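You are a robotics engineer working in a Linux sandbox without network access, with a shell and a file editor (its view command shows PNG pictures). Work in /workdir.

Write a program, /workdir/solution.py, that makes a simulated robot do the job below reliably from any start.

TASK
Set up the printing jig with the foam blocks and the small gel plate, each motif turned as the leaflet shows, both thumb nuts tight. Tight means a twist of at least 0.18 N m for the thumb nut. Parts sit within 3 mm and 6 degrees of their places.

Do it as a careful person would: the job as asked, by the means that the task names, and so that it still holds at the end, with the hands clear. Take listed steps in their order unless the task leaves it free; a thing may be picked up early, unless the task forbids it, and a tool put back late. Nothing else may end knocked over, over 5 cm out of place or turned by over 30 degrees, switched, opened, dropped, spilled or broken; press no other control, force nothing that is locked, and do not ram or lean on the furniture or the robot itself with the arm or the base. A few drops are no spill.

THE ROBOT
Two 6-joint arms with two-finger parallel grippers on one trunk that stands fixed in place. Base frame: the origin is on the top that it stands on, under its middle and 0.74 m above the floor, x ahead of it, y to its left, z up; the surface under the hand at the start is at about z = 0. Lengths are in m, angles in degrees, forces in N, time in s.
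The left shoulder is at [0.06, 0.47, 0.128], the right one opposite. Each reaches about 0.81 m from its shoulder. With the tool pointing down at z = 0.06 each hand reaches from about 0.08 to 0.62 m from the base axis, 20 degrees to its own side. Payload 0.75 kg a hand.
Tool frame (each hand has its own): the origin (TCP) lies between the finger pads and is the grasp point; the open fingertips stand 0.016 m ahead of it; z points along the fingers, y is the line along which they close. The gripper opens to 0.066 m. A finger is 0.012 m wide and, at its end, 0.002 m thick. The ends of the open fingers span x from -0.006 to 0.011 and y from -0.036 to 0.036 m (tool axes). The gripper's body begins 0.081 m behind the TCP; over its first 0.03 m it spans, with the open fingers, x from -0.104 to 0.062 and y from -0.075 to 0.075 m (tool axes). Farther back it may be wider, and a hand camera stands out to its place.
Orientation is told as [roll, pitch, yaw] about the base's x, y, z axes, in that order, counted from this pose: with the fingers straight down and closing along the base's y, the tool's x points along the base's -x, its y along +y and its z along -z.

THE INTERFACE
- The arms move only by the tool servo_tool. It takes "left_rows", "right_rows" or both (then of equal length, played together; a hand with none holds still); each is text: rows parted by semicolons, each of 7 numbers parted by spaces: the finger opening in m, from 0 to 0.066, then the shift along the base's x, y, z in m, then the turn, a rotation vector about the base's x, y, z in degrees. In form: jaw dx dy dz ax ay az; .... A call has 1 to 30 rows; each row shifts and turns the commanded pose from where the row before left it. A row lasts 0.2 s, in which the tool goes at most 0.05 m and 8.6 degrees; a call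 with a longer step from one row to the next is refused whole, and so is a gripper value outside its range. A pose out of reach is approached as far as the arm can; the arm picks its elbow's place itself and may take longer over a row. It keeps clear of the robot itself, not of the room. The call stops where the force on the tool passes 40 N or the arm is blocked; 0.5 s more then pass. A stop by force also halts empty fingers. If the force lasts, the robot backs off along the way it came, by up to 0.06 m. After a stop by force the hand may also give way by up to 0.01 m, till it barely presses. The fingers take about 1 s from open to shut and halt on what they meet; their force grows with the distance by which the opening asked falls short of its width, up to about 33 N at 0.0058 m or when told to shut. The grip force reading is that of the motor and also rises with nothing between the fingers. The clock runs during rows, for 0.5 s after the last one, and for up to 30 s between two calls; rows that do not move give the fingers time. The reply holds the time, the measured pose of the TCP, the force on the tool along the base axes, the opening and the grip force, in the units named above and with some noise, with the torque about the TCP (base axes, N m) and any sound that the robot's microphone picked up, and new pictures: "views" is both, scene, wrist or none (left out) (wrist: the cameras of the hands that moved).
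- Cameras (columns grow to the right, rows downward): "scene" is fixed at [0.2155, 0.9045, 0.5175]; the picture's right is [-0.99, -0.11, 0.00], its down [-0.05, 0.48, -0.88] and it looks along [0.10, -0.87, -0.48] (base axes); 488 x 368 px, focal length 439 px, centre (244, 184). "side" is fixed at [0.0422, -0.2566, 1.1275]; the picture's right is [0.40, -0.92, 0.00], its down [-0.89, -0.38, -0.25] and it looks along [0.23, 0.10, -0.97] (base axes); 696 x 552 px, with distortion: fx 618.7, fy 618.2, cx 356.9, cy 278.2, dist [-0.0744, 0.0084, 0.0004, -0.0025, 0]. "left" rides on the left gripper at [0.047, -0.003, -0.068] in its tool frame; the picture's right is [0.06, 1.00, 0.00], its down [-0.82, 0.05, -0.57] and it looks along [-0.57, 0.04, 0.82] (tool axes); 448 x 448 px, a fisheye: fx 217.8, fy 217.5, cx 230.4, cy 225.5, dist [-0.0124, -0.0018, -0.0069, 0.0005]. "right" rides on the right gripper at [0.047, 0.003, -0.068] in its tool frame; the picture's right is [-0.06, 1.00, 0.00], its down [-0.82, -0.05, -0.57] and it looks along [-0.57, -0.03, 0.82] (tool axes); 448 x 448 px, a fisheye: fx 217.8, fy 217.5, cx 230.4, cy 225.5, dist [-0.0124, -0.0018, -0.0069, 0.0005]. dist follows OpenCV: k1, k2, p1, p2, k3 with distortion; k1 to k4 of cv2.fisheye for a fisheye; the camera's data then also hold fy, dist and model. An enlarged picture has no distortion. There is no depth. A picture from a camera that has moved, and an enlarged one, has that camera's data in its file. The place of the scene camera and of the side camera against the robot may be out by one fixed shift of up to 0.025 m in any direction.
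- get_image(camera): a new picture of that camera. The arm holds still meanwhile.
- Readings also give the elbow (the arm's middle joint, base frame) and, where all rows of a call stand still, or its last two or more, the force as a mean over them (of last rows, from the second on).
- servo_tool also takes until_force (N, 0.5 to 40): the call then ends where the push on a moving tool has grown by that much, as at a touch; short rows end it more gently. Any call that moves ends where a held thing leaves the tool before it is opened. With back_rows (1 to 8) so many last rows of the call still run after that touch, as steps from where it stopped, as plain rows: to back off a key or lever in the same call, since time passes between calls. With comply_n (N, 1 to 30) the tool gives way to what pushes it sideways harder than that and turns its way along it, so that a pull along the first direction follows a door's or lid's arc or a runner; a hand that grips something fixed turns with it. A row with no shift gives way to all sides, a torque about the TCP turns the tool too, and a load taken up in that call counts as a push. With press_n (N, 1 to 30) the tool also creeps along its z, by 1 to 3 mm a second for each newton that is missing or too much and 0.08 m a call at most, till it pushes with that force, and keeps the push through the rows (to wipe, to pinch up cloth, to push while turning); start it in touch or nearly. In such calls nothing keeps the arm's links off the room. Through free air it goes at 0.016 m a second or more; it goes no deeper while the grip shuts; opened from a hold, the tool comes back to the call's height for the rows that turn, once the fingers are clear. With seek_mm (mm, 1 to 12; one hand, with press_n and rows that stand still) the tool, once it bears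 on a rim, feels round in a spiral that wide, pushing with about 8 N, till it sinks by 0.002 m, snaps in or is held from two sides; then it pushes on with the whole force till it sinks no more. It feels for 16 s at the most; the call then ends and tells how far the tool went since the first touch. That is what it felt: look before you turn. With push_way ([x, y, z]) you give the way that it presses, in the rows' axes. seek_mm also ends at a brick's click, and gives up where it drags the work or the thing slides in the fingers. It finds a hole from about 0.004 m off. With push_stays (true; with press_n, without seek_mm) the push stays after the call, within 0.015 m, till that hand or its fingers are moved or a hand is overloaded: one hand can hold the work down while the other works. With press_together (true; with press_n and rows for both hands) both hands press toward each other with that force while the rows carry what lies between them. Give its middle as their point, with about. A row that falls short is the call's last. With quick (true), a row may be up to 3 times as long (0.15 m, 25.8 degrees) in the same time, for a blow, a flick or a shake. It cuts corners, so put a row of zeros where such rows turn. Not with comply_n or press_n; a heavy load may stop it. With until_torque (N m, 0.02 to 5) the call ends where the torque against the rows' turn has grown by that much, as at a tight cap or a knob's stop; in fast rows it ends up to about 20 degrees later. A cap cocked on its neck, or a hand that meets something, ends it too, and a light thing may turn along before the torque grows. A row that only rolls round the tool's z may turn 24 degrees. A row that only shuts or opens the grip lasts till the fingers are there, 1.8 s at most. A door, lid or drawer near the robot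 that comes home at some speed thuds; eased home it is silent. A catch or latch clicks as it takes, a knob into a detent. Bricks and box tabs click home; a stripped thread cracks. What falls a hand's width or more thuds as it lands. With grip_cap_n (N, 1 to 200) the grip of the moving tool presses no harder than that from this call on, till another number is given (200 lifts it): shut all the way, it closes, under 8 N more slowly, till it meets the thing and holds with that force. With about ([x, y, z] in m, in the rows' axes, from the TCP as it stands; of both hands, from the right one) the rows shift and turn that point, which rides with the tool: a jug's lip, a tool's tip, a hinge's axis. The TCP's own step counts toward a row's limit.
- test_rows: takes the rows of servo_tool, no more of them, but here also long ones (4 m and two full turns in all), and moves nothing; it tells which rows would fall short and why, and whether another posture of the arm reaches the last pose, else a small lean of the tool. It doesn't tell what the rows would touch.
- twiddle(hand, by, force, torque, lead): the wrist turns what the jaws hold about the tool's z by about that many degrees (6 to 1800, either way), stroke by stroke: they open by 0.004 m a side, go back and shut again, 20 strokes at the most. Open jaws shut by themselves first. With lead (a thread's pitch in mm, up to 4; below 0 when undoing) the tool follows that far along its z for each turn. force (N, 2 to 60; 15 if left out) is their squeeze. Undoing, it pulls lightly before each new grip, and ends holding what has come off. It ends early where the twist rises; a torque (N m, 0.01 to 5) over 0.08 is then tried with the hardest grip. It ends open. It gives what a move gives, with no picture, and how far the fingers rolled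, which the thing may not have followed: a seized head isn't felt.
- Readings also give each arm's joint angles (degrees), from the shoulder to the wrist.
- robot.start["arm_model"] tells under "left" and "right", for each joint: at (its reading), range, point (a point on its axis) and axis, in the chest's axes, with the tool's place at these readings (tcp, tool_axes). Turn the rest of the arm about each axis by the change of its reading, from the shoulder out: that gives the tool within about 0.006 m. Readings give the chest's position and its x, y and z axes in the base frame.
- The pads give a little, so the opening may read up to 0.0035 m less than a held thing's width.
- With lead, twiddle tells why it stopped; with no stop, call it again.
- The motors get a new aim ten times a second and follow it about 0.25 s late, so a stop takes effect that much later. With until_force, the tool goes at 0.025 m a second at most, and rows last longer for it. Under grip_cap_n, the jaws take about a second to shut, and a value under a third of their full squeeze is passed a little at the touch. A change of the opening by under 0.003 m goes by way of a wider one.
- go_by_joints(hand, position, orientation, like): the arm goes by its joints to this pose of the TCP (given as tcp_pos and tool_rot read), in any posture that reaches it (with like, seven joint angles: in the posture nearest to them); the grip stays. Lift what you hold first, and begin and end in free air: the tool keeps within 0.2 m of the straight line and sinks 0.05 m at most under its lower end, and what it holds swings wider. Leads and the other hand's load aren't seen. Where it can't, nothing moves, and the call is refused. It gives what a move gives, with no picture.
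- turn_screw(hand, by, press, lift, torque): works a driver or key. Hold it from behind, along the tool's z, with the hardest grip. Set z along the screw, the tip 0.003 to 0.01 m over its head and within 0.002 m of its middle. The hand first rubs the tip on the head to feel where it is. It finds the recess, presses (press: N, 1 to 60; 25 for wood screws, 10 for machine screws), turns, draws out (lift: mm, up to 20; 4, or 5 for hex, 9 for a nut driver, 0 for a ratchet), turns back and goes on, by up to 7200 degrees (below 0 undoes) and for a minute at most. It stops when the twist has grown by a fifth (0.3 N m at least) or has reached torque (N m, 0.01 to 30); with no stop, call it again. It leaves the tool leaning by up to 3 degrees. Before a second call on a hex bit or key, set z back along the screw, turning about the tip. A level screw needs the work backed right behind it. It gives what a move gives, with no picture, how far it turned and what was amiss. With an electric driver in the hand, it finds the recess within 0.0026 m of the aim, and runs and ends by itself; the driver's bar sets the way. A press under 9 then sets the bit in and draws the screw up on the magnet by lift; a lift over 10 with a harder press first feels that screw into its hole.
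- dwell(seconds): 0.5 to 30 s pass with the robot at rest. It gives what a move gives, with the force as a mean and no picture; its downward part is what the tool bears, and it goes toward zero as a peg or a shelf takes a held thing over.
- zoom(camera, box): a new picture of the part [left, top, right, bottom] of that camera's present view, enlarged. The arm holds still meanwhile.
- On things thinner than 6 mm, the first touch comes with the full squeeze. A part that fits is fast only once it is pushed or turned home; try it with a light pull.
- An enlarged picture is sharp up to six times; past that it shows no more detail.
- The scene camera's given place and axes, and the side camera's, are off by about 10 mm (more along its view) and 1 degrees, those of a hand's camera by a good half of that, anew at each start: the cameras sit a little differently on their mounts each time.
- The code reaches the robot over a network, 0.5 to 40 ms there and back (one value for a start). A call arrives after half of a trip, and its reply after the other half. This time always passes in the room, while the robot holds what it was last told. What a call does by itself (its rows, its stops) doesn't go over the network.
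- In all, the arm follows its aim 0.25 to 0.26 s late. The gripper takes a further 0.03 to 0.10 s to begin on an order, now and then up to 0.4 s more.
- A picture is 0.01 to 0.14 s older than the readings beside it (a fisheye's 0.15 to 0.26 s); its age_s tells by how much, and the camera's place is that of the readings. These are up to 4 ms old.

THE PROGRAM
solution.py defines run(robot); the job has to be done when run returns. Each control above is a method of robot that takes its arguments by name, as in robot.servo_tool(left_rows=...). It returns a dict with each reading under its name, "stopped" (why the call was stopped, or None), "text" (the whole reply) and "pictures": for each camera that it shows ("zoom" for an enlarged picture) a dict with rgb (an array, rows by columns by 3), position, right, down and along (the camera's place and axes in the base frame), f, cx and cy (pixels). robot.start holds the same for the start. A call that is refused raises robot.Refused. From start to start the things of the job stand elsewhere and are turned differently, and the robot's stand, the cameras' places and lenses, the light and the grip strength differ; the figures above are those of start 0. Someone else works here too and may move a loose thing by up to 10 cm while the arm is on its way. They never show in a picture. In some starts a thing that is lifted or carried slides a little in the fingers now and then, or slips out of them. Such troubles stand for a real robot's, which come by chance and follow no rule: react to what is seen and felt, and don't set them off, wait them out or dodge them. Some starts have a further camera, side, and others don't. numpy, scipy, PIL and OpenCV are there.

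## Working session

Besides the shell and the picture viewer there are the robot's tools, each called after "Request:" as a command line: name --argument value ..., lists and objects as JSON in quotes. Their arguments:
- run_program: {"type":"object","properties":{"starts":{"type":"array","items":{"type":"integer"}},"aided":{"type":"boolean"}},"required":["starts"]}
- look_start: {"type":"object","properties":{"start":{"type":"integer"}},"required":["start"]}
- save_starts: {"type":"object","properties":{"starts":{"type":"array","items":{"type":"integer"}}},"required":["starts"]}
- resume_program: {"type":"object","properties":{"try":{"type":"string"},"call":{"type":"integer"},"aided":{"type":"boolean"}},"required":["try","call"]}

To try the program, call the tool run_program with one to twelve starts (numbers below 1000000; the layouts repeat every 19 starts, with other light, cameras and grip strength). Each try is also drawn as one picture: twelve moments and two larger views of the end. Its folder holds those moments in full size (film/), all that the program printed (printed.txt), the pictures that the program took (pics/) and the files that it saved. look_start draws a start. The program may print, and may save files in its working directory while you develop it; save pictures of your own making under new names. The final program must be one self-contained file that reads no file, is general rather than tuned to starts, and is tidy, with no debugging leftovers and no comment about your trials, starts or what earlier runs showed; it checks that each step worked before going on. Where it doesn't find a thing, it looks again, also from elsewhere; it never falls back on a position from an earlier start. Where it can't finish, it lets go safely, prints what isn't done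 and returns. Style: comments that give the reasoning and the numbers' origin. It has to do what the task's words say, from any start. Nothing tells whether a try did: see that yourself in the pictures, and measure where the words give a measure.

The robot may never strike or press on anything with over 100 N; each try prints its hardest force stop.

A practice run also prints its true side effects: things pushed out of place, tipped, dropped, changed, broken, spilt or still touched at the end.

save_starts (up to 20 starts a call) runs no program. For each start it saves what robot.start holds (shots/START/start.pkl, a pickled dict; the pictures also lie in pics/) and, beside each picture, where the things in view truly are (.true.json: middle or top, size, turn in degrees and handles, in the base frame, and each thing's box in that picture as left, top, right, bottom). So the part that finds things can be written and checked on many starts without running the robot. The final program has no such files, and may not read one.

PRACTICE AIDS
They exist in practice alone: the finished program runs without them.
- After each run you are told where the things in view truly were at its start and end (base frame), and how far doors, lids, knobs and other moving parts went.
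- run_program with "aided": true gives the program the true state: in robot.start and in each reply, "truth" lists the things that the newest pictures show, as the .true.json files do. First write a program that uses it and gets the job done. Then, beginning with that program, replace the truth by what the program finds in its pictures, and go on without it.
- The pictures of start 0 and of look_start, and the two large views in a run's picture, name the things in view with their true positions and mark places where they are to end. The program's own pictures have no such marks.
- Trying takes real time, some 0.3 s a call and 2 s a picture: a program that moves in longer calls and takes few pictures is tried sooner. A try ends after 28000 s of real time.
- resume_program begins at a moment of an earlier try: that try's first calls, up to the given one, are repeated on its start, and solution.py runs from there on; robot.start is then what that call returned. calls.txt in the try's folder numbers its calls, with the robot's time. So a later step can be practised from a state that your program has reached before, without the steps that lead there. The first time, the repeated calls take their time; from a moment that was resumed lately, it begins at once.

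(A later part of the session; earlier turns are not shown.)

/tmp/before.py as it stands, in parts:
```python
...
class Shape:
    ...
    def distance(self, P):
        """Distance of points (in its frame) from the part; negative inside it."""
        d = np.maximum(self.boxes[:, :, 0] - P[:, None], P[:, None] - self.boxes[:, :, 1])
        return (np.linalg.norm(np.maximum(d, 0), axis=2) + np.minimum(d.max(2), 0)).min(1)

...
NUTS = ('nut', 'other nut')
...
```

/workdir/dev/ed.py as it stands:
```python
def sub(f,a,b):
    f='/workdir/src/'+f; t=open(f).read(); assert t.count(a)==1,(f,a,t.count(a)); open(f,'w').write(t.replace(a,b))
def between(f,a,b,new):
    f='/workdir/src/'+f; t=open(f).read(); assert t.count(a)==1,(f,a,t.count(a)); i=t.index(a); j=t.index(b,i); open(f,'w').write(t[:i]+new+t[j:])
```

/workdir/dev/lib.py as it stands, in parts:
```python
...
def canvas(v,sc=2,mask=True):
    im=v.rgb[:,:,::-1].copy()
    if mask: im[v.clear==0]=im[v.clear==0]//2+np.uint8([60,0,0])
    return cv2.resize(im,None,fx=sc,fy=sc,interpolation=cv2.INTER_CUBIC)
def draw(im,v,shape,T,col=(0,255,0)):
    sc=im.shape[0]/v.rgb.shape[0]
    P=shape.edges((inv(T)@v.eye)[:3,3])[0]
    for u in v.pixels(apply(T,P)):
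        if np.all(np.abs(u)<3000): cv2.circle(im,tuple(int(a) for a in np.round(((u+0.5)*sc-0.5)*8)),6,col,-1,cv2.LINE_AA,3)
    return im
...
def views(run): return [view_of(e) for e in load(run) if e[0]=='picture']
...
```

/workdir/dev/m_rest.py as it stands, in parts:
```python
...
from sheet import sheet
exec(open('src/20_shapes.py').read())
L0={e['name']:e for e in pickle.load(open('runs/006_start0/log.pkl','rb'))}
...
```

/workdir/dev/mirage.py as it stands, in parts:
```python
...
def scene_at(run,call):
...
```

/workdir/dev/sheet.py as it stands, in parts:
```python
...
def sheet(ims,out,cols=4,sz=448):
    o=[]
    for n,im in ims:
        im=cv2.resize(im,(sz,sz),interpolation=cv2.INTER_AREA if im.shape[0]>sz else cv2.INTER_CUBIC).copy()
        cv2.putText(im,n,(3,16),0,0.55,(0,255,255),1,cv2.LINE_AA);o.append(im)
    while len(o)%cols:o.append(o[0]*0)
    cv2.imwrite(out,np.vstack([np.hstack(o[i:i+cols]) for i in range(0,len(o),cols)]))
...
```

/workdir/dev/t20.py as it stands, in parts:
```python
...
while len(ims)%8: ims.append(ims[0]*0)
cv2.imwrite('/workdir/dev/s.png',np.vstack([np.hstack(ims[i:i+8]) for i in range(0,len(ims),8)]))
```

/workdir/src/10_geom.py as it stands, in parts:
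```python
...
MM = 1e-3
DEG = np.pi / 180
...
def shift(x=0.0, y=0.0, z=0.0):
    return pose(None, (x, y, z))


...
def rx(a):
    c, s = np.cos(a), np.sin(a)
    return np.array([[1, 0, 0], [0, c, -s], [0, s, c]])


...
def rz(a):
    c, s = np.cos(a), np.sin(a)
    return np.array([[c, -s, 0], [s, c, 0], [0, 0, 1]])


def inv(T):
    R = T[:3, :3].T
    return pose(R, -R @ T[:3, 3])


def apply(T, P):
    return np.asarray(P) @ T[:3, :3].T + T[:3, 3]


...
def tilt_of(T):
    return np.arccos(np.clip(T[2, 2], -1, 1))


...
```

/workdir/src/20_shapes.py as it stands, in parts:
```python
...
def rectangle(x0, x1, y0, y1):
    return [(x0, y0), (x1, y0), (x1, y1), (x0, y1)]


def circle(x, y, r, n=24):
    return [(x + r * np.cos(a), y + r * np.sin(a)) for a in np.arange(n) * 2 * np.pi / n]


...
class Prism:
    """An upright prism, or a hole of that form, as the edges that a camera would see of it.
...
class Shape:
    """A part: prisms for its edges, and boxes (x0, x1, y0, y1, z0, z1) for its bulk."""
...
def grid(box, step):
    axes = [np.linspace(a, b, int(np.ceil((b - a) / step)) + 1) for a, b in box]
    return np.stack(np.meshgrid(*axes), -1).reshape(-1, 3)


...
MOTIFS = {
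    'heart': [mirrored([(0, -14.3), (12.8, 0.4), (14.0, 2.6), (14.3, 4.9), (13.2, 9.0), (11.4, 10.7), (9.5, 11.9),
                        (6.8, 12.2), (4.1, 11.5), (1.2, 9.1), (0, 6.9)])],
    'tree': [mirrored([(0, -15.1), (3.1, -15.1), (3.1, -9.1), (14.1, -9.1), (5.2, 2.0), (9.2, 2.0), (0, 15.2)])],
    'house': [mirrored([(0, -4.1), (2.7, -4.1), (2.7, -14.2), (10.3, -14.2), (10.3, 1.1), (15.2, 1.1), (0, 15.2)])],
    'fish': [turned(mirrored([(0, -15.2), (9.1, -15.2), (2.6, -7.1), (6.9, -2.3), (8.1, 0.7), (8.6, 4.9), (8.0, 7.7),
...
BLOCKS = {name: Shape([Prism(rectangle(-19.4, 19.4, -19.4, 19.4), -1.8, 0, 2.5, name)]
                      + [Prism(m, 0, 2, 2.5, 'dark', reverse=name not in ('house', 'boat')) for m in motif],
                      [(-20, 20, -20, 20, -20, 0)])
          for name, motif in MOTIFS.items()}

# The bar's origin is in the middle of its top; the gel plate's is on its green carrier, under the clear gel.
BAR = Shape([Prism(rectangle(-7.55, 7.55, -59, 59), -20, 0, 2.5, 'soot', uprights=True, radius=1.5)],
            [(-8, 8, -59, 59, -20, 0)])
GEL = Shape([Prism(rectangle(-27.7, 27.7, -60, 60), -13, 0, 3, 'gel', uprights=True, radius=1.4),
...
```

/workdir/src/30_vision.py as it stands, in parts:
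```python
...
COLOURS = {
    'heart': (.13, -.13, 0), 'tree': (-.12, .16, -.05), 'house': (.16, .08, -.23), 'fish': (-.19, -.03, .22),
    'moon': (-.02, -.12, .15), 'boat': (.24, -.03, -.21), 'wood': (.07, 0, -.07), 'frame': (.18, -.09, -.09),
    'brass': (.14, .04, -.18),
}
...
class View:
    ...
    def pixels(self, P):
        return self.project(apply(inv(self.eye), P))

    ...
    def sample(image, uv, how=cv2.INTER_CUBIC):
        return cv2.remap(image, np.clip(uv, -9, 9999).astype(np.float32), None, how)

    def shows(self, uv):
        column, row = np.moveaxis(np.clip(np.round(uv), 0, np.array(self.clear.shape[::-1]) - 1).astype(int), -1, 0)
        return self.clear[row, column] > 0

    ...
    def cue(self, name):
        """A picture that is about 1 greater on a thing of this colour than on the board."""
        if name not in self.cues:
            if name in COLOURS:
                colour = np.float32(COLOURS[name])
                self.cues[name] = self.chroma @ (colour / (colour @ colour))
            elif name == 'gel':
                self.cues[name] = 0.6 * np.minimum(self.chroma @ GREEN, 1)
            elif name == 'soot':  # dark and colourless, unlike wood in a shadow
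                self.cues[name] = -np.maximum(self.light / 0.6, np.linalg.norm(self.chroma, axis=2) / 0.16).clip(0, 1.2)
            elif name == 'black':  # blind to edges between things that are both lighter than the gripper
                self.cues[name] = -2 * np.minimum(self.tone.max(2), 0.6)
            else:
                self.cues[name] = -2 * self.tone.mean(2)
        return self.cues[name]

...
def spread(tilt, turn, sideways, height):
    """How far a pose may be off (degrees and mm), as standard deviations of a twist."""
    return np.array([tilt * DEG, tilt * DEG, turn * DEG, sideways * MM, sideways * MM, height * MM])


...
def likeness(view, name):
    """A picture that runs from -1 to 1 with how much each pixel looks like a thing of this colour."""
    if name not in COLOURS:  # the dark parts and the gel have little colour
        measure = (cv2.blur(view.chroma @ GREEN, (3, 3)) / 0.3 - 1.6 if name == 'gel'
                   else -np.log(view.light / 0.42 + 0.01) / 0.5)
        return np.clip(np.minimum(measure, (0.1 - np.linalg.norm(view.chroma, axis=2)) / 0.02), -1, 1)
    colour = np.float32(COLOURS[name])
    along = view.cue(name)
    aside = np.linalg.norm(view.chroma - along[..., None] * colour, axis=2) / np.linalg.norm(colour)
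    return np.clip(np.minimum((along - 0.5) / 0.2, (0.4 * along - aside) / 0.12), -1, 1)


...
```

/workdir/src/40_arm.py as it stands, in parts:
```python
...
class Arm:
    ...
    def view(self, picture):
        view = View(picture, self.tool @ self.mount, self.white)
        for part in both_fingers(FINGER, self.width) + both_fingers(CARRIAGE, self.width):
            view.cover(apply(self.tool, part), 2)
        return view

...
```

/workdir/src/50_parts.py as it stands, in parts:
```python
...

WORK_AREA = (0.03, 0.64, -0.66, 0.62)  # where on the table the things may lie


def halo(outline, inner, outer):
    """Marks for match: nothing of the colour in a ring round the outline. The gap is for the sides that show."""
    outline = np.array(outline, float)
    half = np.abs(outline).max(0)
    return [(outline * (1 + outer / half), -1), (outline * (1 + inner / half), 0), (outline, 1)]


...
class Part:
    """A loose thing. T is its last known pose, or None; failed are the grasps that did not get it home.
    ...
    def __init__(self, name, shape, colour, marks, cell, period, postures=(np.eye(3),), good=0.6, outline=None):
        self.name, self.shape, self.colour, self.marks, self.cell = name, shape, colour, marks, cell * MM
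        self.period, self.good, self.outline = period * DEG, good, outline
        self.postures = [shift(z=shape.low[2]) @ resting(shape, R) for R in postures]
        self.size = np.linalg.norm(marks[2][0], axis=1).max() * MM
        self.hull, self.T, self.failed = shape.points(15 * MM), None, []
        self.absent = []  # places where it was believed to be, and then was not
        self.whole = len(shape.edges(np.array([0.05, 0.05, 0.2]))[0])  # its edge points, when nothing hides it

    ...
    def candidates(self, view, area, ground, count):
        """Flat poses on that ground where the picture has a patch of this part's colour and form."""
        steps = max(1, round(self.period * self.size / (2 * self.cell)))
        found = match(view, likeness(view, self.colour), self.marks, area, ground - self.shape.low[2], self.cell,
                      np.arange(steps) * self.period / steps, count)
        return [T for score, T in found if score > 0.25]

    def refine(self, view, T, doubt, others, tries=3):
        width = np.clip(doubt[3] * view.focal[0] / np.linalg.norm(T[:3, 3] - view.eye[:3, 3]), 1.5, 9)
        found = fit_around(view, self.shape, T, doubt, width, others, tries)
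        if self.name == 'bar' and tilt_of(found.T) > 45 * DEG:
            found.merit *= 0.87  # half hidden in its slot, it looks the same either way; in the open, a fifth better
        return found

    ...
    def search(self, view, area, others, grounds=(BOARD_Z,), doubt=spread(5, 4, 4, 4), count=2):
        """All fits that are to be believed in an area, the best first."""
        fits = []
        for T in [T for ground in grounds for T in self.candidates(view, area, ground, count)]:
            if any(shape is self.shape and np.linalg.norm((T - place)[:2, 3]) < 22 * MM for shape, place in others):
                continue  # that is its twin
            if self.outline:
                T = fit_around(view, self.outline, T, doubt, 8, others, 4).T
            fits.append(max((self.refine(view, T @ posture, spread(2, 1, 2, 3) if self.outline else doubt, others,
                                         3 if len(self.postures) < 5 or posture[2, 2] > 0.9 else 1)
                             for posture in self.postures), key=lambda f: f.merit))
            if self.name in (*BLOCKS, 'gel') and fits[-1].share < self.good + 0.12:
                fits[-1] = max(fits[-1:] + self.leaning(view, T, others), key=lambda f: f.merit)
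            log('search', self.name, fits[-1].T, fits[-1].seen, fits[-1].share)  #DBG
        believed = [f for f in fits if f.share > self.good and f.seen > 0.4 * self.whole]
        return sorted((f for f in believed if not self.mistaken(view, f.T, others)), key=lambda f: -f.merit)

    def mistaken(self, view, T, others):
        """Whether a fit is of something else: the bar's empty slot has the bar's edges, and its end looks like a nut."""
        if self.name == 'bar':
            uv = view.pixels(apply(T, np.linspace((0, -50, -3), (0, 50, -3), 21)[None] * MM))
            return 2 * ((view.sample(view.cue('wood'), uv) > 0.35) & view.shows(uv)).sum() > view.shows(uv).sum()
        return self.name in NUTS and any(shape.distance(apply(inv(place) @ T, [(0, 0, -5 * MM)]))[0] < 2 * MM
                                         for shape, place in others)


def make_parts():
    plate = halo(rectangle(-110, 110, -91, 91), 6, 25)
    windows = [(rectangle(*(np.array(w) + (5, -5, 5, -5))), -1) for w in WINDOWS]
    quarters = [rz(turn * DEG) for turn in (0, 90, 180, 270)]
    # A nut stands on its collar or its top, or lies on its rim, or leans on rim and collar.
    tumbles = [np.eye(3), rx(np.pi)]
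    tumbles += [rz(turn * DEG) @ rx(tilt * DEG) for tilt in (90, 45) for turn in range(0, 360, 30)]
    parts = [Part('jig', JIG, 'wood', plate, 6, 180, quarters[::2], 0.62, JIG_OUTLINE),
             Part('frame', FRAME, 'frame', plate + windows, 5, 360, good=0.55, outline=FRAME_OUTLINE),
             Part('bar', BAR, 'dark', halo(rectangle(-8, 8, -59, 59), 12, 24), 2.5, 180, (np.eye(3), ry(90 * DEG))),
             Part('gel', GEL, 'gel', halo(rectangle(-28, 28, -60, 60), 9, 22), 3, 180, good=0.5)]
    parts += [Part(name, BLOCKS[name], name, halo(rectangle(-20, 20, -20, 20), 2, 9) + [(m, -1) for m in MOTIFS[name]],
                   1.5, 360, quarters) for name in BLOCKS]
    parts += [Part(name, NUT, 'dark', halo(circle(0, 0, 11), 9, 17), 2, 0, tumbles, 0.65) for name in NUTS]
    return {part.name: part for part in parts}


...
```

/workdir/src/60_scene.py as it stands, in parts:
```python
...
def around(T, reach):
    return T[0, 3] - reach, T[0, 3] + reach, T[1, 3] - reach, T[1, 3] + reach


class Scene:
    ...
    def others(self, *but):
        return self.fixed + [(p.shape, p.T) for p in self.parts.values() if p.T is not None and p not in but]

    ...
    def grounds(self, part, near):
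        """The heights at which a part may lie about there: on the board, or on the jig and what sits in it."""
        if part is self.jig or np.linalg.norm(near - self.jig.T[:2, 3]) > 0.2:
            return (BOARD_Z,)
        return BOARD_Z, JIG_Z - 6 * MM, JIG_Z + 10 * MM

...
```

```bash
cd /workdir; cat > /tmp/e3.py <<'E'
exec(open('/workdir/dev/ed.py').read())
sub('20_shapes.py','''          for name, motif in MOTIFS.items()}
''','''          for name, motif in MOTIFS.items()}
# On its side or its face, a block shows its wooden body and the rim of its sheet.
TUMBLED_BLOCKS = {name: Shape([Prism(rectangle(-19.7, 19.7, -19.7, 19.7), -20, -2, 2.5, 'beech', uprights=True, radius=1),
                               BLOCKS[name].prisms[0]], BLOCKS[name].boxes / MM) for name in BLOCKS}
''')
sub('30_vision.py','''            elif name == 'soot':''','''            elif name == 'beech':  # the blocks' wood has a hue of 0.5 to 0.54 on this scale, the jig's 0.38 to 0.44
                red, green, blue = cv2.split(cv2.GaussianBlur(self.chroma, (0, 0), 0.8))
                hue = (red - green) / np.maximum(red - blue, 0.01)
                self.cues[name] = np.min([(hue - 0.42) / 0.09, (0.72 - hue) / 0.1, (red - blue) / 0.05 - 1], 0).clip(0, 1)
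            elif name == 'soot':''')
sub('30_vision.py','''    if name not in COLOURS:  # the dark''','''    if name == 'beech':
        return 2 * view.cue(name) - 1
    if name not in COLOURS:  # the dark''')
sub('50_parts.py','''        self.absent = []''','''        self.tumbled = None  # for a block, the Part as which it is found when its motif is not on top
        self.absent = []''')
sub('50_parts.py','''    def refine(self, view, T, doubt, others, tries=3):
''','''    def refine(self, view, T, doubt, others, tries=3):
        if self.tumbled and tilt_of(T) > TOPPLING:
            return self.tumbled.refine(view, T, doubt, others, tries)
''')
sub('50_parts.py','''            if self.name in (*BLOCKS, 'gel') and fits[-1].share''','''            if self.colour in (*BLOCKS, 'gel') and fits[-1].share''')
sub('50_parts.py','''        return sorted((f for f in believed if not self.mistaken(view, f.T, others)), key=lambda f: -f.merit)
''','''        if self.tumbled and self.failed and not believed:  # only a mishap turns a block over
            return self.tumbled.search(view, area, others, grounds, spread(6, 7, 4, 4), count)
        return sorted((f for f in believed if not self.mistaken(view, f.T, others)), key=lambda f: -f.merit)
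''')
sub('50_parts.py','''    return {part.name: part for part in parts}
''','''    # A block lies on its face, stands on a side, or leans face down on something.
    tumbles = [rz(turn * DEG) @ rx(tilt * DEG) for tilt in (180, 90, 145) for turn in range(0, 90 if tilt == 180 else 360, 15)]
    for part in parts:
        if part.name in BLOCKS:
            part.tumbled = Part(part.name, TUMBLED_BLOCKS[part.name], 'beech', halo(circle(0, 0, 14), 18, 26), 2, 0,
                                tumbles, 0.6)
    return {part.name: part for part in parts}
''')
sub('50_parts.py','''where on the table the things may lie
''','''where on the table the things may lie
TOPPLING = 60 * DEG  # tilted further, a block (40 mm wide, 22 mm high) falls on its side
''')
E
python3 /tmp/e3.py; cat > dev/ttum.py <<'E'
exec(open('/workdir/dev/mirage.py').read().split("if __name__")[0])
from multiprocessing import Pool
def one(a):
  run,name,c0,truth=a; truth=np.array(truth); ims=[]; out=[]
  sc=scene_at(run,c0); part=sc.parts[name]; part.failed=[1]
  for v in [v for v in views(run) if v.call>c0][:22]:
    t=time.time()
    fs=part.search(v,WORK_AREA,sc.others(part),sc.grounds(part,truth[:2]))
    out.append(' '.join(map(str,(v.call,'vis',v.shows(v.pixels(truth[None]))[0],'dist %.2f'%np.linalg.norm(v.eye[:3,3]-truth),[((apply(f.T,(0,0,-.009))/MM-truth/MM).round(),round(tilt_of(f.T)/DEG),f.seen,round(float(f.share),2)) for f in fs],'%.1fs'%(time.time()-t)))))
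  print(run,*out,sep='\n',flush=True)
Pool(2).map(one,[('044_start21','house',110,(0.412,-0.014,0.038)),('044_start23','boat',174,(0.396,0.016,0.017)),('044_start24','fish',88,(0.315,0.012,0.029))],1)
E
OMP_NUM_THREADS=1 python3 dev/ttum.py | sed 's/array//g' | cut -c1-170
```

```text
044_start21
114 vis True dist 0.21 [] 4.6s
116 vis True dist 0.21 [(([-183.,  166.,    2.]), 143, 80, 0.67), (([-168.,  158.,   17.]), 140, 59, 0.74), (([-208.,  177.,  -18.]), 169, 67, 0.65)] 6.7s
119 vis True dist 0.20 [] 3.8s
121 vis True dist 0.22 [(([-5., -3.,  1.]), 87, 74, 0.65), (([-5.,  4., 14.]), 83, 84, 0.62)] 3.9s
123 vis True dist 0.20 [(([-4., -3.,  0.]), 89, 99, 0.65)] 5.0s
125 vis True dist 0.33 [(([-213.,  182.,  -22.]), 172, 105, 0.75), (([-210.,  184.,  -14.]), 165, 111, 0.65), (([-5., -1., -2.]), 149, 81, 0.64), (([-15.,  18.,  17.]), 1
127 vis False dist 0.34 [] 4.7s
129 vis False dist 0.42 [] 4.3s
131 vis False dist 0.49 [] 6.8s
133 vis False dist 0.57 [] 3.7s
136 vis False dist 0.26 [] 5.8s
138 vis True dist 0.36 [(([-216.,  177.,  -18.]), 171, 105, 0.77), (([-217.,  176.,  -17.]), 171, 105, 0.77), (([-221.,  160.,   -4.]), 172, 112, 0.62), (([-223.,  158., 
140 vis True dist 0.38 [(([-218.,   94.,   21.]), 147, 95, 0.61)] 5.6s
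142 vis False dist 0.39 [] 5.4s
144 vis False dist 0.48 [(([  14., -206.,   25.]), 139, 86, 0.76), (([  17., -186.,    9.]), 138, 83, 0.7), (([  20., -164.,   -9.]), 138, 96, 0.61)] 4.7s
146 vis False dist 0.53 [(([-109., -182.,    8.]), 152, 67, 0.67), (([-115., -201.,   22.]), 149, 64, 0.65)] 3.7s
149 vis True dist 0.22 [(([ -5.,  -5., -12.]), 86, 83, 0.62)] 8.4s
151 vis True dist 0.20 [(([-1., -3., -8.]), 91, 75, 0.72), (([-3., -4., -1.]), 91, 84, 0.66)] 9.5s
153 vis True dist 0.31 [(([-6., 13., 15.]), 167, 111, 0.7), (([-214.,  183.,  -21.]), 170, 87, 0.76), (([-5., -3.,  2.]), 91, 111, 0.68)] 8.5s
155 vis False dist 0.30 [(([-215.,  181.,  -23.]), 171, 100, 0.74), (([-214.,  179.,  -15.]), 179, 110, 0.63)] 6.5s
157 vis False dist 0.44 [(([-210.,  188.,  -19.]), 167, 93, 0.72), (([-183.,  208.,    3.]), 146, 95, 0.69), (([-166.,  224.,   18.]), 149, 96, 0.62)] 7.0s
159 vis False dist 0.47 [] 4.4s
044_start23
177 vis True dist 0.23 [(([-5.,  1.,  0.]), 177, 111, 0.82), (([-6.,  2.,  4.]), 178, 111, 0.81), (([-8.,  2.,  8.]), 177, 111, 0.72)] 6.0s
179 vis True dist 0.21 [(([-6.,  2.,  2.]), 178, 110, 0.83), (([-6.,  2.,  6.]), 178, 110, 0.81), (([-8.,  4., 15.]), 168, 110, 0.72)] 5.6s
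182 vis True dist 0.22 [(([-6.,  1.,  1.]), 179, 111, 0.84), (([-7.,  1.,  4.]), 178, 111, 0.82), (([-7.,  1.,  6.]), 179, 111, 0.76)] 5.3s
184 vis True dist 0.21 [(([-6.,  2.,  3.]), 177, 111, 0.85), (([-6.,  3.,  6.]), 178, 111, 0.84), (([-6.,  4., 10.]), 173, 110, 0.78)] 4.6s
186 vis True dist 0.21 [(([-5.,  3., -0.]), 179, 111, 0.84), (([-6.,  3.,  1.]), 179, 111, 0.83), (([-11.,   1.,  11.]), 162, 111, 0.67)] 5.4s
188 vis False dist 0.32 [] 2.5s
190 vis True dist 0.30 [(([-3., -4., -4.]), 176, 86, 0.83), (([-8.,  5.,  5.]), 177, 81, 0.8), (([-15.,  18.,  18.]), 167, 78, 0.63)] 4.5s
192 vis True dist 0.40 [(([-2., 27., 10.]), 142, 81, 0.74), (([-2., 76., 41.]), 143, 67, 0.78), (([-2., 52., 26.]), 142, 77, 0.71)] 4.0s
194 vis False dist 0.46 [] 5.0s
196 vis False dist 0.54 [] 6.5s
199 vis False dist 0.28 [] 6.1s
201 vis False dist 0.36 [] 3.8s
203 vis True dist 0.39 [(([-20., -15.,  15.]), 160, 111, 0.6)] 6.1s
205 vis False dist 0.41 [] 10.5s
207 vis False dist 0.50 [] 6.0s
209 vis False dist 0.55 [] 2.5s
212 vis True dist 0.22 [(([-6.,  1.,  1.]), 178, 111, 0.81), (([-5.,  3.,  5.]), 178, 111, 0.77), (([-3.,  6., 14.]), 166, 110, 0.62), (([  40., -207.,   13.]), 140, 60, 
214 vis True dist 0.20 [(([-6.,  1.,  1.]), 178, 110, 0.86), (([-6.,  1.,  4.]), 178, 110, 0.85), (([-7., -0.,  9.]), 172, 110, 0.77)] 10.8s
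216 vis False dist 0.29 [] 0.4s
218 vis True dist 0.29 [(([-6.,  3.,  3.]), 179, 111, 0.84), (([-6.,  5.,  4.]), 178, 111, 0.84), (([-5., -3., -3.]), 175, 111, 0.83), (([-8., 13., 13.]), 171, 111, 0.76)
220 vis True dist 0.42 [(([-1., 24., 15.]), 131, 126, 0.75)] 5.7s
222 vis False dist 0.44 [(([-248.,  523.,   26.]), 143, 67, 0.69), (([-240.,  510.,   43.]), 142, 65, 0.67)] 5.3s
044_start24
91 vis True dist 0.20 [(([-8., -0., -3.]), 177, 65, 0.79), (([-10.,  -1.,  -6.]), 176, 58, 0.82), (([  83., -163.,   20.]), 140, 94, 0.6)] 7.0s
93 vis True dist 0.20 [(([-9.,  0.,  1.]), 177, 78, 0.77), (([-11.,  -0.,  -6.]), 143, 64, 0.71), (([-8.,  1.,  3.]), 180, 94, 0.6)] 7.9s
96 vis True dist 0.20 [(([-8.,  1., -2.]), 178, 78, 0.8), (([-9.,  1., -2.]), 141, 96, 0.67), (([-9., -1.,  7.]), 176, 110, 0.61)] 4.6s
98 vis True dist 0.22 [(([-6.,  2.,  3.]), 176, 102, 0.62)] 5.5s
100 vis True dist 0.17 [(([-9.,  0.,  7.]), 138, 69, 0.72), (([  74., -162.,   24.]), 139, 89, 0.65), (([-7.,  1., -4.]), 149, 68, 0.7), (([-11.,   1.,  21.]), 135, 65, 0
102 vis False dist 0.26 [] 8.3s
104 vis False dist 0.28 [(([183., 301., -10.]), 179, 110, 0.61)] 8.5s
106 vis False dist 0.40 [(([186., 303., -11.]), 179, 96, 0.67)] 5.1s
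108 vis False dist 0.43 [] 4.4s
110 vis False dist 0.54 [] 5.6s
113 vis True dist 0.30 [(([-7.,  2., -1.]), 141, 73, 0.66)] 4.7s
115 vis False dist 0.30 [] 4.1s
117 vis True dist 0.35 [(([-25., -27.,  31.]), 143, 96, 0.62), (([-17.,  -9.,  16.]), 146, 89, 0.62)] 5.0s
119 vis False dist 0.40 [] 5.3s
121 vis False dist 0.52 [] 4.0s
123 vis False dist 0.53 [] 5.3s
126 vis True dist 0.24 [] 5.5s
128 vis True dist 0.19 [] 5.6s
130 vis False dist 0.24 [] 2.4s
132 vis False dist 0.29 [] 2.6s
134 vis True dist 0.43 [(([187., 305., -12.]), 177, 96, 0.6)] 4.7s
136 vis False dist 0.42 [] 3.8s
```

```bash
cd /workdir; cat > /tmp/e4.py <<'E'
exec(open('/workdir/dev/ed.py').read())
sub('30_vision.py','''                self.cues[name] = np.min([(hue - 0.42) / 0.09, (0.72 - hue) / 0.1, (red - blue) / 0.05 - 1], 0).clip(0, 1)
''','''                warmth = np.interp(red - blue, (0.05, 0.1, 0.24, 0.3), (0, 1, 1, 0))  # more is the orange sheet's
                self.cues[name] = np.float32(np.minimum(np.interp(hue, (0.42, 0.5, 0.6, 0.68), (0, 1, 1, 0)), warmth))
''')
sub('50_parts.py','''        return self.name in NUTS and any(shape.distance(apply(inv(place) @ T, [(0, 0, -5 * MM)]))[0] < 2 * MM
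                                         for shape, place in others)''','''        return self.colour in ('dark', 'beech') and any(
            shape.distance(apply(inv(place) @ T, [(0, 0, -5 * MM)]))[0] < 2 * MM for shape, place in others)''')
E
python3 /tmp/e4.py; cat > dev/ttum2.py <<'E'
exec(open('/workdir/dev/mirage.py').read().split("if __name__")[0])
rows=[]
for run,name,c0,truth in [('044_start21','house',110,(0.412,-0.014,0.038)),('044_start24','fish',88,(0.315,0.012,0.029))]:
  truth=np.array(truth); sc=scene_at(run,c0); part=sc.parts[name].tumbled; ims=[]; cs=[]
  for v in [v for v in views(run) if v.call>c0][:5]:
    oth=sc.others(sc.parts[name]); part.good=0.3
    c=[T for g in sc.grounds(part,truth[:2]) for T in part.candidates(v,WORK_AREA,g,2) if np.linalg.norm(T[:2,3]-truth[:2])<.05]
    fs=part.search(v,around(shift(*truth),.05),oth,sc.grounds(part,truth[:2]),spread(6,7,4,4))
    print(v.call,[(T[:3,3]/MM-truth/MM).round() for T in c],[((apply(f.T,(0,0,-.009))/MM-truth/MM).round(),round(tilt_of(f.T)/DEG),f.seen,round(float(f.share),2)) for f in fs[:2]])
    im=canvas(v,4,False)
    if fs: draw(im,v,part.shape,fs[0].T)
    u=(v.pixels(truth[None])[0]*4).astype(int); cut=lambda im: np.pad(im,((200,200),(200,200),(0,0)))[u[1]+30:u[1]+370,u[0]+30:u[0]+370]
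    ims.append(cut(im)); cs.append(cut(cv2.cvtColor(cv2.resize(np.uint8(v.cue('beech')*255),None,fx=4,fy=4),cv2.COLOR_GRAY2BGR)))
  rows+=[np.hstack(ims),np.hstack(cs)]
cv2.imwrite('/workdir/dev/s.png',np.vstack(rows))
E
OMP_NUM_THREADS=1 python3 dev/ttum2.py | sed 's/array//g' | cut -c1-200
```

```text
114 [([ 10., -10., -12.]), ([-16.,   2., -12.]), ([ 2., -2.,  4.]), ([-4.,  8., 20.])] [(([-5., -3.,  3.]), 87, 111, 0.58), (([-7.,  5., 19.]), 82, 111, 0.53)]
116 [([-10.,  -2.,   4.]), ([ 2.,  6., 20.])] [(([-3., -3.,  3.]), 88, 110, 0.68), (([-4.,  4., 19.]), 83, 111, 0.58)]
119 [([ -4.,   2., -12.]), ([0., 2., 4.]), ([-2.,  4., 20.])] [(([-4., -3.,  4.]), 87, 111, 0.59), (([-4., -4., -7.]), 93, 76, 0.58)]
121 [([  6., -10., -12.]), ([-22.,  -6., -12.]), ([2., 0., 4.]), ([-26.,   4.,   4.]), ([-2., 10., 20.]), ([-30.,  16.,  20.])] [(([-5.,  8., 18.]), 96, 116, 0.56), (([-4.,  2.,  6.]), 142, 92, 0.59)]
123 [([ 28.,  -2., -12.]), ([-2.,  2.,  4.]), ([-16.,   2.,  20.])] [(([-4., -3.,  0.]), 89, 99, 0.65), (([-2., -5., -3.]), 88, 81, 0.66)]
91 [([-15.,   2.,  -3.]), ([-11.,   4.,  13.]), ([-7.,  4., 29.])] [(([-9.,  2.,  7.]), 176, 94, 0.46)]
93 [([-17.,   0.,  -3.]), ([-13.,   0.,  13.]), ([-5.,  0., 29.])] [(([-8.,  0.,  1.]), 177, 78, 0.74), (([-8.,  1.,  3.]), 179, 96, 0.58)]
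96 [([-3.,  4., -3.]), ([-3.,  0., 13.]), ([-5., -2., 29.])] [(([-8.,  0.,  0.]), 178, 90, 0.75), (([-9.,  1., -2.]), 141, 95, 0.65)]
98 [([-9.,  2., -3.]), ([-3., 10., 13.]), ([ 7., 16., 29.])] [(([-6.,  2.,  2.]), 178, 81, 0.74), (([-5.,  3.,  5.]), 162, 102, 0.59)]
100 [([-1., -6., -3.]), ([-3., -4., 13.]), ([-5., -6., 29.])] [(([-10.,   1.,  10.]), 141, 68, 0.7), (([-11.,   1.,  21.]), 135, 66, 0.64)]
```

View /workdir/dev/s.png

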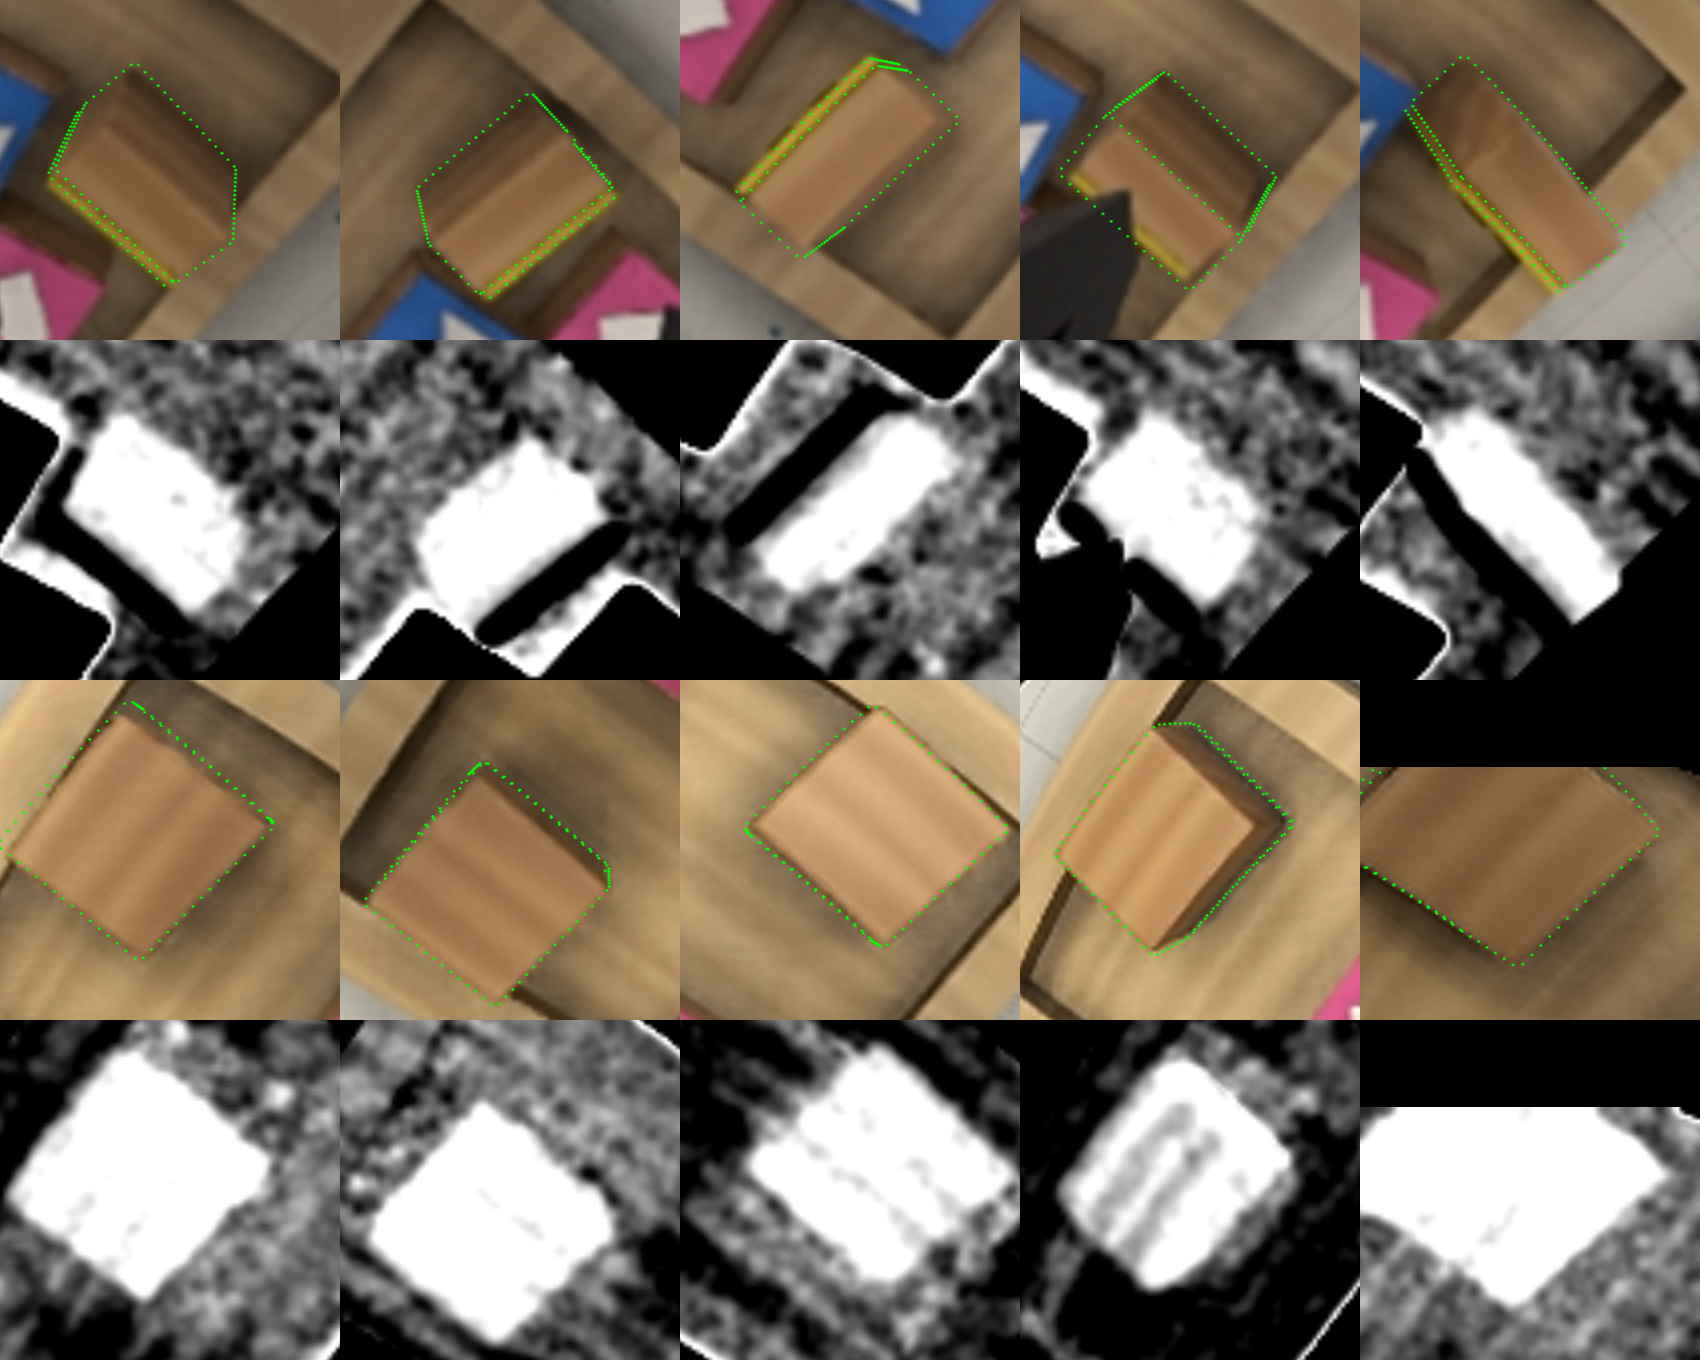

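```bash
cd /workdir; cat > /tmp/e5.py <<'E'
exec(open('/workdir/dev/ed.py').read())
between('20_shapes.py','# On its side or its face','\n# The bar','''# On its side or its face, a block shows its wooden body and the rim of its sheet.
TUMBLED_BLOCKS = {name: Shape([Prism(rectangle(-19.6, 19.6, -19.6, 19.6), -19.7, -2, 2.5, creases=True, uprights=True),
                               Prism(rectangle(-19.4, 19.4, -19.4, 19.4), -1.8, 0, 3.5, name)], [(-20, 20, -20, 20, -20, 0)])
                  for name in BLOCKS}
''')
sub('50_parts.py','''        return self.colour in ('dark', 'beech') and any(''','''        if self.colour == 'beech':
            uv = view.pixels(apply(T, grid(np.array([(-14, 14), (-14, 14), (-15, -7)]) * MM, 7 * MM)[None]))
            if ((view.sample(view.cue('beech'), uv) < 0.6) & view.shows(uv)).sum() > 0.25 * view.shows(uv).sum():
                return True
        return self.colour in ('dark', 'beech') and any(''')
E
python3 /tmp/e5.py; sed -i 's/part.good=0.3/part.good=0.45/' dev/ttum2.py; OMP_NUM_THREADS=1 python3 dev/ttum2.py | sed 's/array//g; s/^\([0-9]*\) \[.*\] \[(((*/\1 /' | cut -c1-200;  OMP_NUM_THREADS=1 python3 dev/ttum.py | sed 's/array//g' | grep -v 'False.*\[\]' | cut -c1-150
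```

```text
114 [-5., -3.,  3.]), 88, 133, 0.65), (([-7.,  4., 19.]), 87, 133, 0.58)]
116 [-3., -3.,  3.]), 89, 125, 0.78), (([-0.,  6., 20.]), 95, 122, 0.73)]
119 [ 1., -4., 15.]), 83, 132, 0.72), (([-5., -4., -1.]), 90, 106, 0.77)]
121 [-4.,  0.,  4.]), 95, 129, 0.68), (([-4.,  7., 14.]), 144, 99, 0.71)]
123 [-6., -3.,  2.]), 90, 104, 0.75), (([-1., -4., -4.]), 92, 101, 0.73)]
91 [-9., -2., -2.]), 162, 106, 0.7), (([-4.,  1., 18.]), 175, 116, 0.58)]
93 [-8.,  0.,  2.]), 177, 118, 0.72), (([-9.,  0., -1.]), 179, 78, 0.82)]
96 [-8.,  0., -0.]), 175, 94, 0.82), (([-8., -1.,  8.]), 178, 105, 0.65)]
98 [-6.,  2.,  3.]), 168, 115, 0.68), (([ 4., 12., 30.]), 140, 133, 0.54)]
100 [-7.,  0., 11.]), 141, 89, 0.69)]
044_start21
114 vis True dist 0.21 [(([-5., -3.,  3.]), 88, 133, 0.65)] 5.1s
116 vis True dist 0.21 [(([-3., -3.,  3.]), 89, 125, 0.78), (([-0.,  6., 20.]), 95, 122, 0.73), (([-102., -171.,    1.]), 142, 130, 0.61)] 5.3s
119 vis True dist 0.20 [(([ 1., -4., 15.]), 83, 132, 0.72), (([-5., -4., -1.]), 90, 106, 0.77), (([-5., -4., -5.]), 91, 99, 0.76)] 3.7s
121 vis True dist 0.22 [(([-4.,  0.,  4.]), 95, 129, 0.68), (([-4.,  7., 14.]), 144, 99, 0.71), (([ -3.,  -4., -10.]), 88, 92, 0.69)] 4.7s
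123 vis True dist 0.20 [(([-6., -3.,  2.]), 90, 104, 0.75), (([-14.,  -2.,  12.]), 87, 89, 0.71)] 4.9s
125 vis True dist 0.33 [(([-6., 18., 21.]), 149, 114, 0.61), (([-4.,  1.,  3.]), 98, 73, 0.72)] 4.1s
127 vis False dist 0.34 [(([-128., -168.,    1.]), 146, 123, 0.62)] 3.8s
138 vis True dist 0.36 [(([-132., -148.,   19.]), 147, 62, 0.77)] 3.9s
140 vis True dist 0.38 [] 4.4s
144 vis False dist 0.48 [(([   6., -353.,  -15.]), 72, 110, 0.68)] 4.4s
146 vis False dist 0.53 [(([-123., -210.,   -0.]), 139, 104, 0.66)] 3.7s
149 vis True dist 0.22 [(([-4., -0.,  3.]), 94, 130, 0.73), (([ 2.,  9., 22.]), 97, 114, 0.7), (([ -5.,  -5., -11.]), 87, 88, 0.72)] 4.6s
151 vis True dist 0.20 [(([-4., -4.,  1.]), 91, 102, 0.72), (([-1., -4., -8.]), 91, 91, 0.75)] 4.6s
153 vis True dist 0.31 [(([-7., 15., 16.]), 166, 133, 0.77), (([-2.,  1.,  4.]), 134, 126, 0.75), (([  3., -18., -10.]), 101, 89, 0.67)] 4.4s
044_start23
177 vis True dist 0.23 [(([-5.,  1., -0.]), 178, 132, 0.83), (([-6.,  2.,  3.]), 180, 132, 0.81), (([-13.,   3.,  29.]), 178, 132, 0.62)] 5.2s
179 vis True dist 0.21 [(([-6.,  2.,  2.]), 179, 132, 0.83), (([-6.,  2.,  5.]), 179, 132, 0.83), (([-10.,   4.,  34.]), 130, 133, 0.66)] 5.3s
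182 vis True dist 0.22 [(([-6.,  1.,  1.]), 180, 132, 0.84), (([-6.,  1.,  3.]), 180, 132, 0.82)] 5.2s
184 vis True dist 0.21 [(([-6.,  2.,  2.]), 178, 132, 0.85), (([-6.,  3.,  5.]), 178, 132, 0.84), (([-4., 10., 21.]), 178, 132, 0.64)] 4.5s
186 vis True dist 0.21 [(([-5.,  3., -1.]), 179, 132, 0.85), (([-6.,  3.,  0.]), 179, 132, 0.84), (([-23.,   3.,  33.]), 148, 117, 0.69)] 5.1s
190 vis True dist 0.30 [(([-5.,  3.,  0.]), 169, 104, 0.64)] 3.7s
192 vis True dist 0.40 [(([-2., 76., 41.]), 143, 82, 0.8), (([-3., 20., 17.]), 141, 81, 0.77), (([-2., 55., 27.]), 152, 81, 0.72)] 4.0s
203 vis True dist 0.39 [(([-16., -11.,  10.]), 157, 133, 0.64)] 5.1s
212 vis True dist 0.22 [(([-7.,  1., -1.]), 179, 132, 0.84), (([-5.,  2.,  4.]), 176, 132, 0.8)] 4.7s
214 vis True dist 0.20 [(([-6.,  2.,  0.]), 178, 132, 0.86), (([-6.,  1.,  4.]), 178, 132, 0.84), (([-10.,  -3.,  30.]), 128, 133, 0.66)] 5.5s
218 vis True dist 0.29 [(([-6.,  2.,  1.]), 179, 132, 0.86), (([-6.,  3.,  3.]), 180, 132, 0.85), (([ -8., -15.,  -0.]), 138, 133, 0.65), (([-8., 27.,
220 vis True dist 0.42 [] 2.8s
222 vis False dist 0.44 [(([-237.,  509.,   41.]), 89, 68, 0.69)] 2.7s
044_start24
91 vis True dist 0.20 [(([-8.,  0., -2.]), 177, 77, 0.77)] 4.5s
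93 vis True dist 0.20 [(([-9.,  0., -1.]), 179, 78, 0.82), (([-9., -2., -2.]), 164, 106, 0.68), (([-3.,  9., 34.]), 150, 132, 0.62)] 4.4s
96 vis True dist 0.20 [(([-8.,  0., -0.]), 175, 94, 0.82)] 4.4s
98 vis True dist 0.22 [(([-2.,  7., 12.]), 168, 132, 0.63)] 4.4s
100 vis True dist 0.17 [(([-7.,  0., 10.]), 141, 90, 0.68)] 4.2s
113 vis True dist 0.30 [(([-4., -8., 10.]), 143, 120, 0.65), (([  6., -21.,  17.]), 167, 132, 0.61), (([-9., 10., -1.]), 151, 112, 0.63)] 4.1s
117 vis True dist 0.35 [(([-25., -27.,  32.]), 144, 133, 0.67), (([-16.,  -8.,  14.]), 147, 123, 0.63), (([-10.,  -2.,   0.]), 150, 78, 0.71)] 3.9s
126 vis True dist 0.24 [(([-7.,  2.,  3.]), 178, 130, 0.71)] 4.0s
128 vis True dist 0.19 [] 4.6s
134 vis True dist 0.43 [] 3.8s
```

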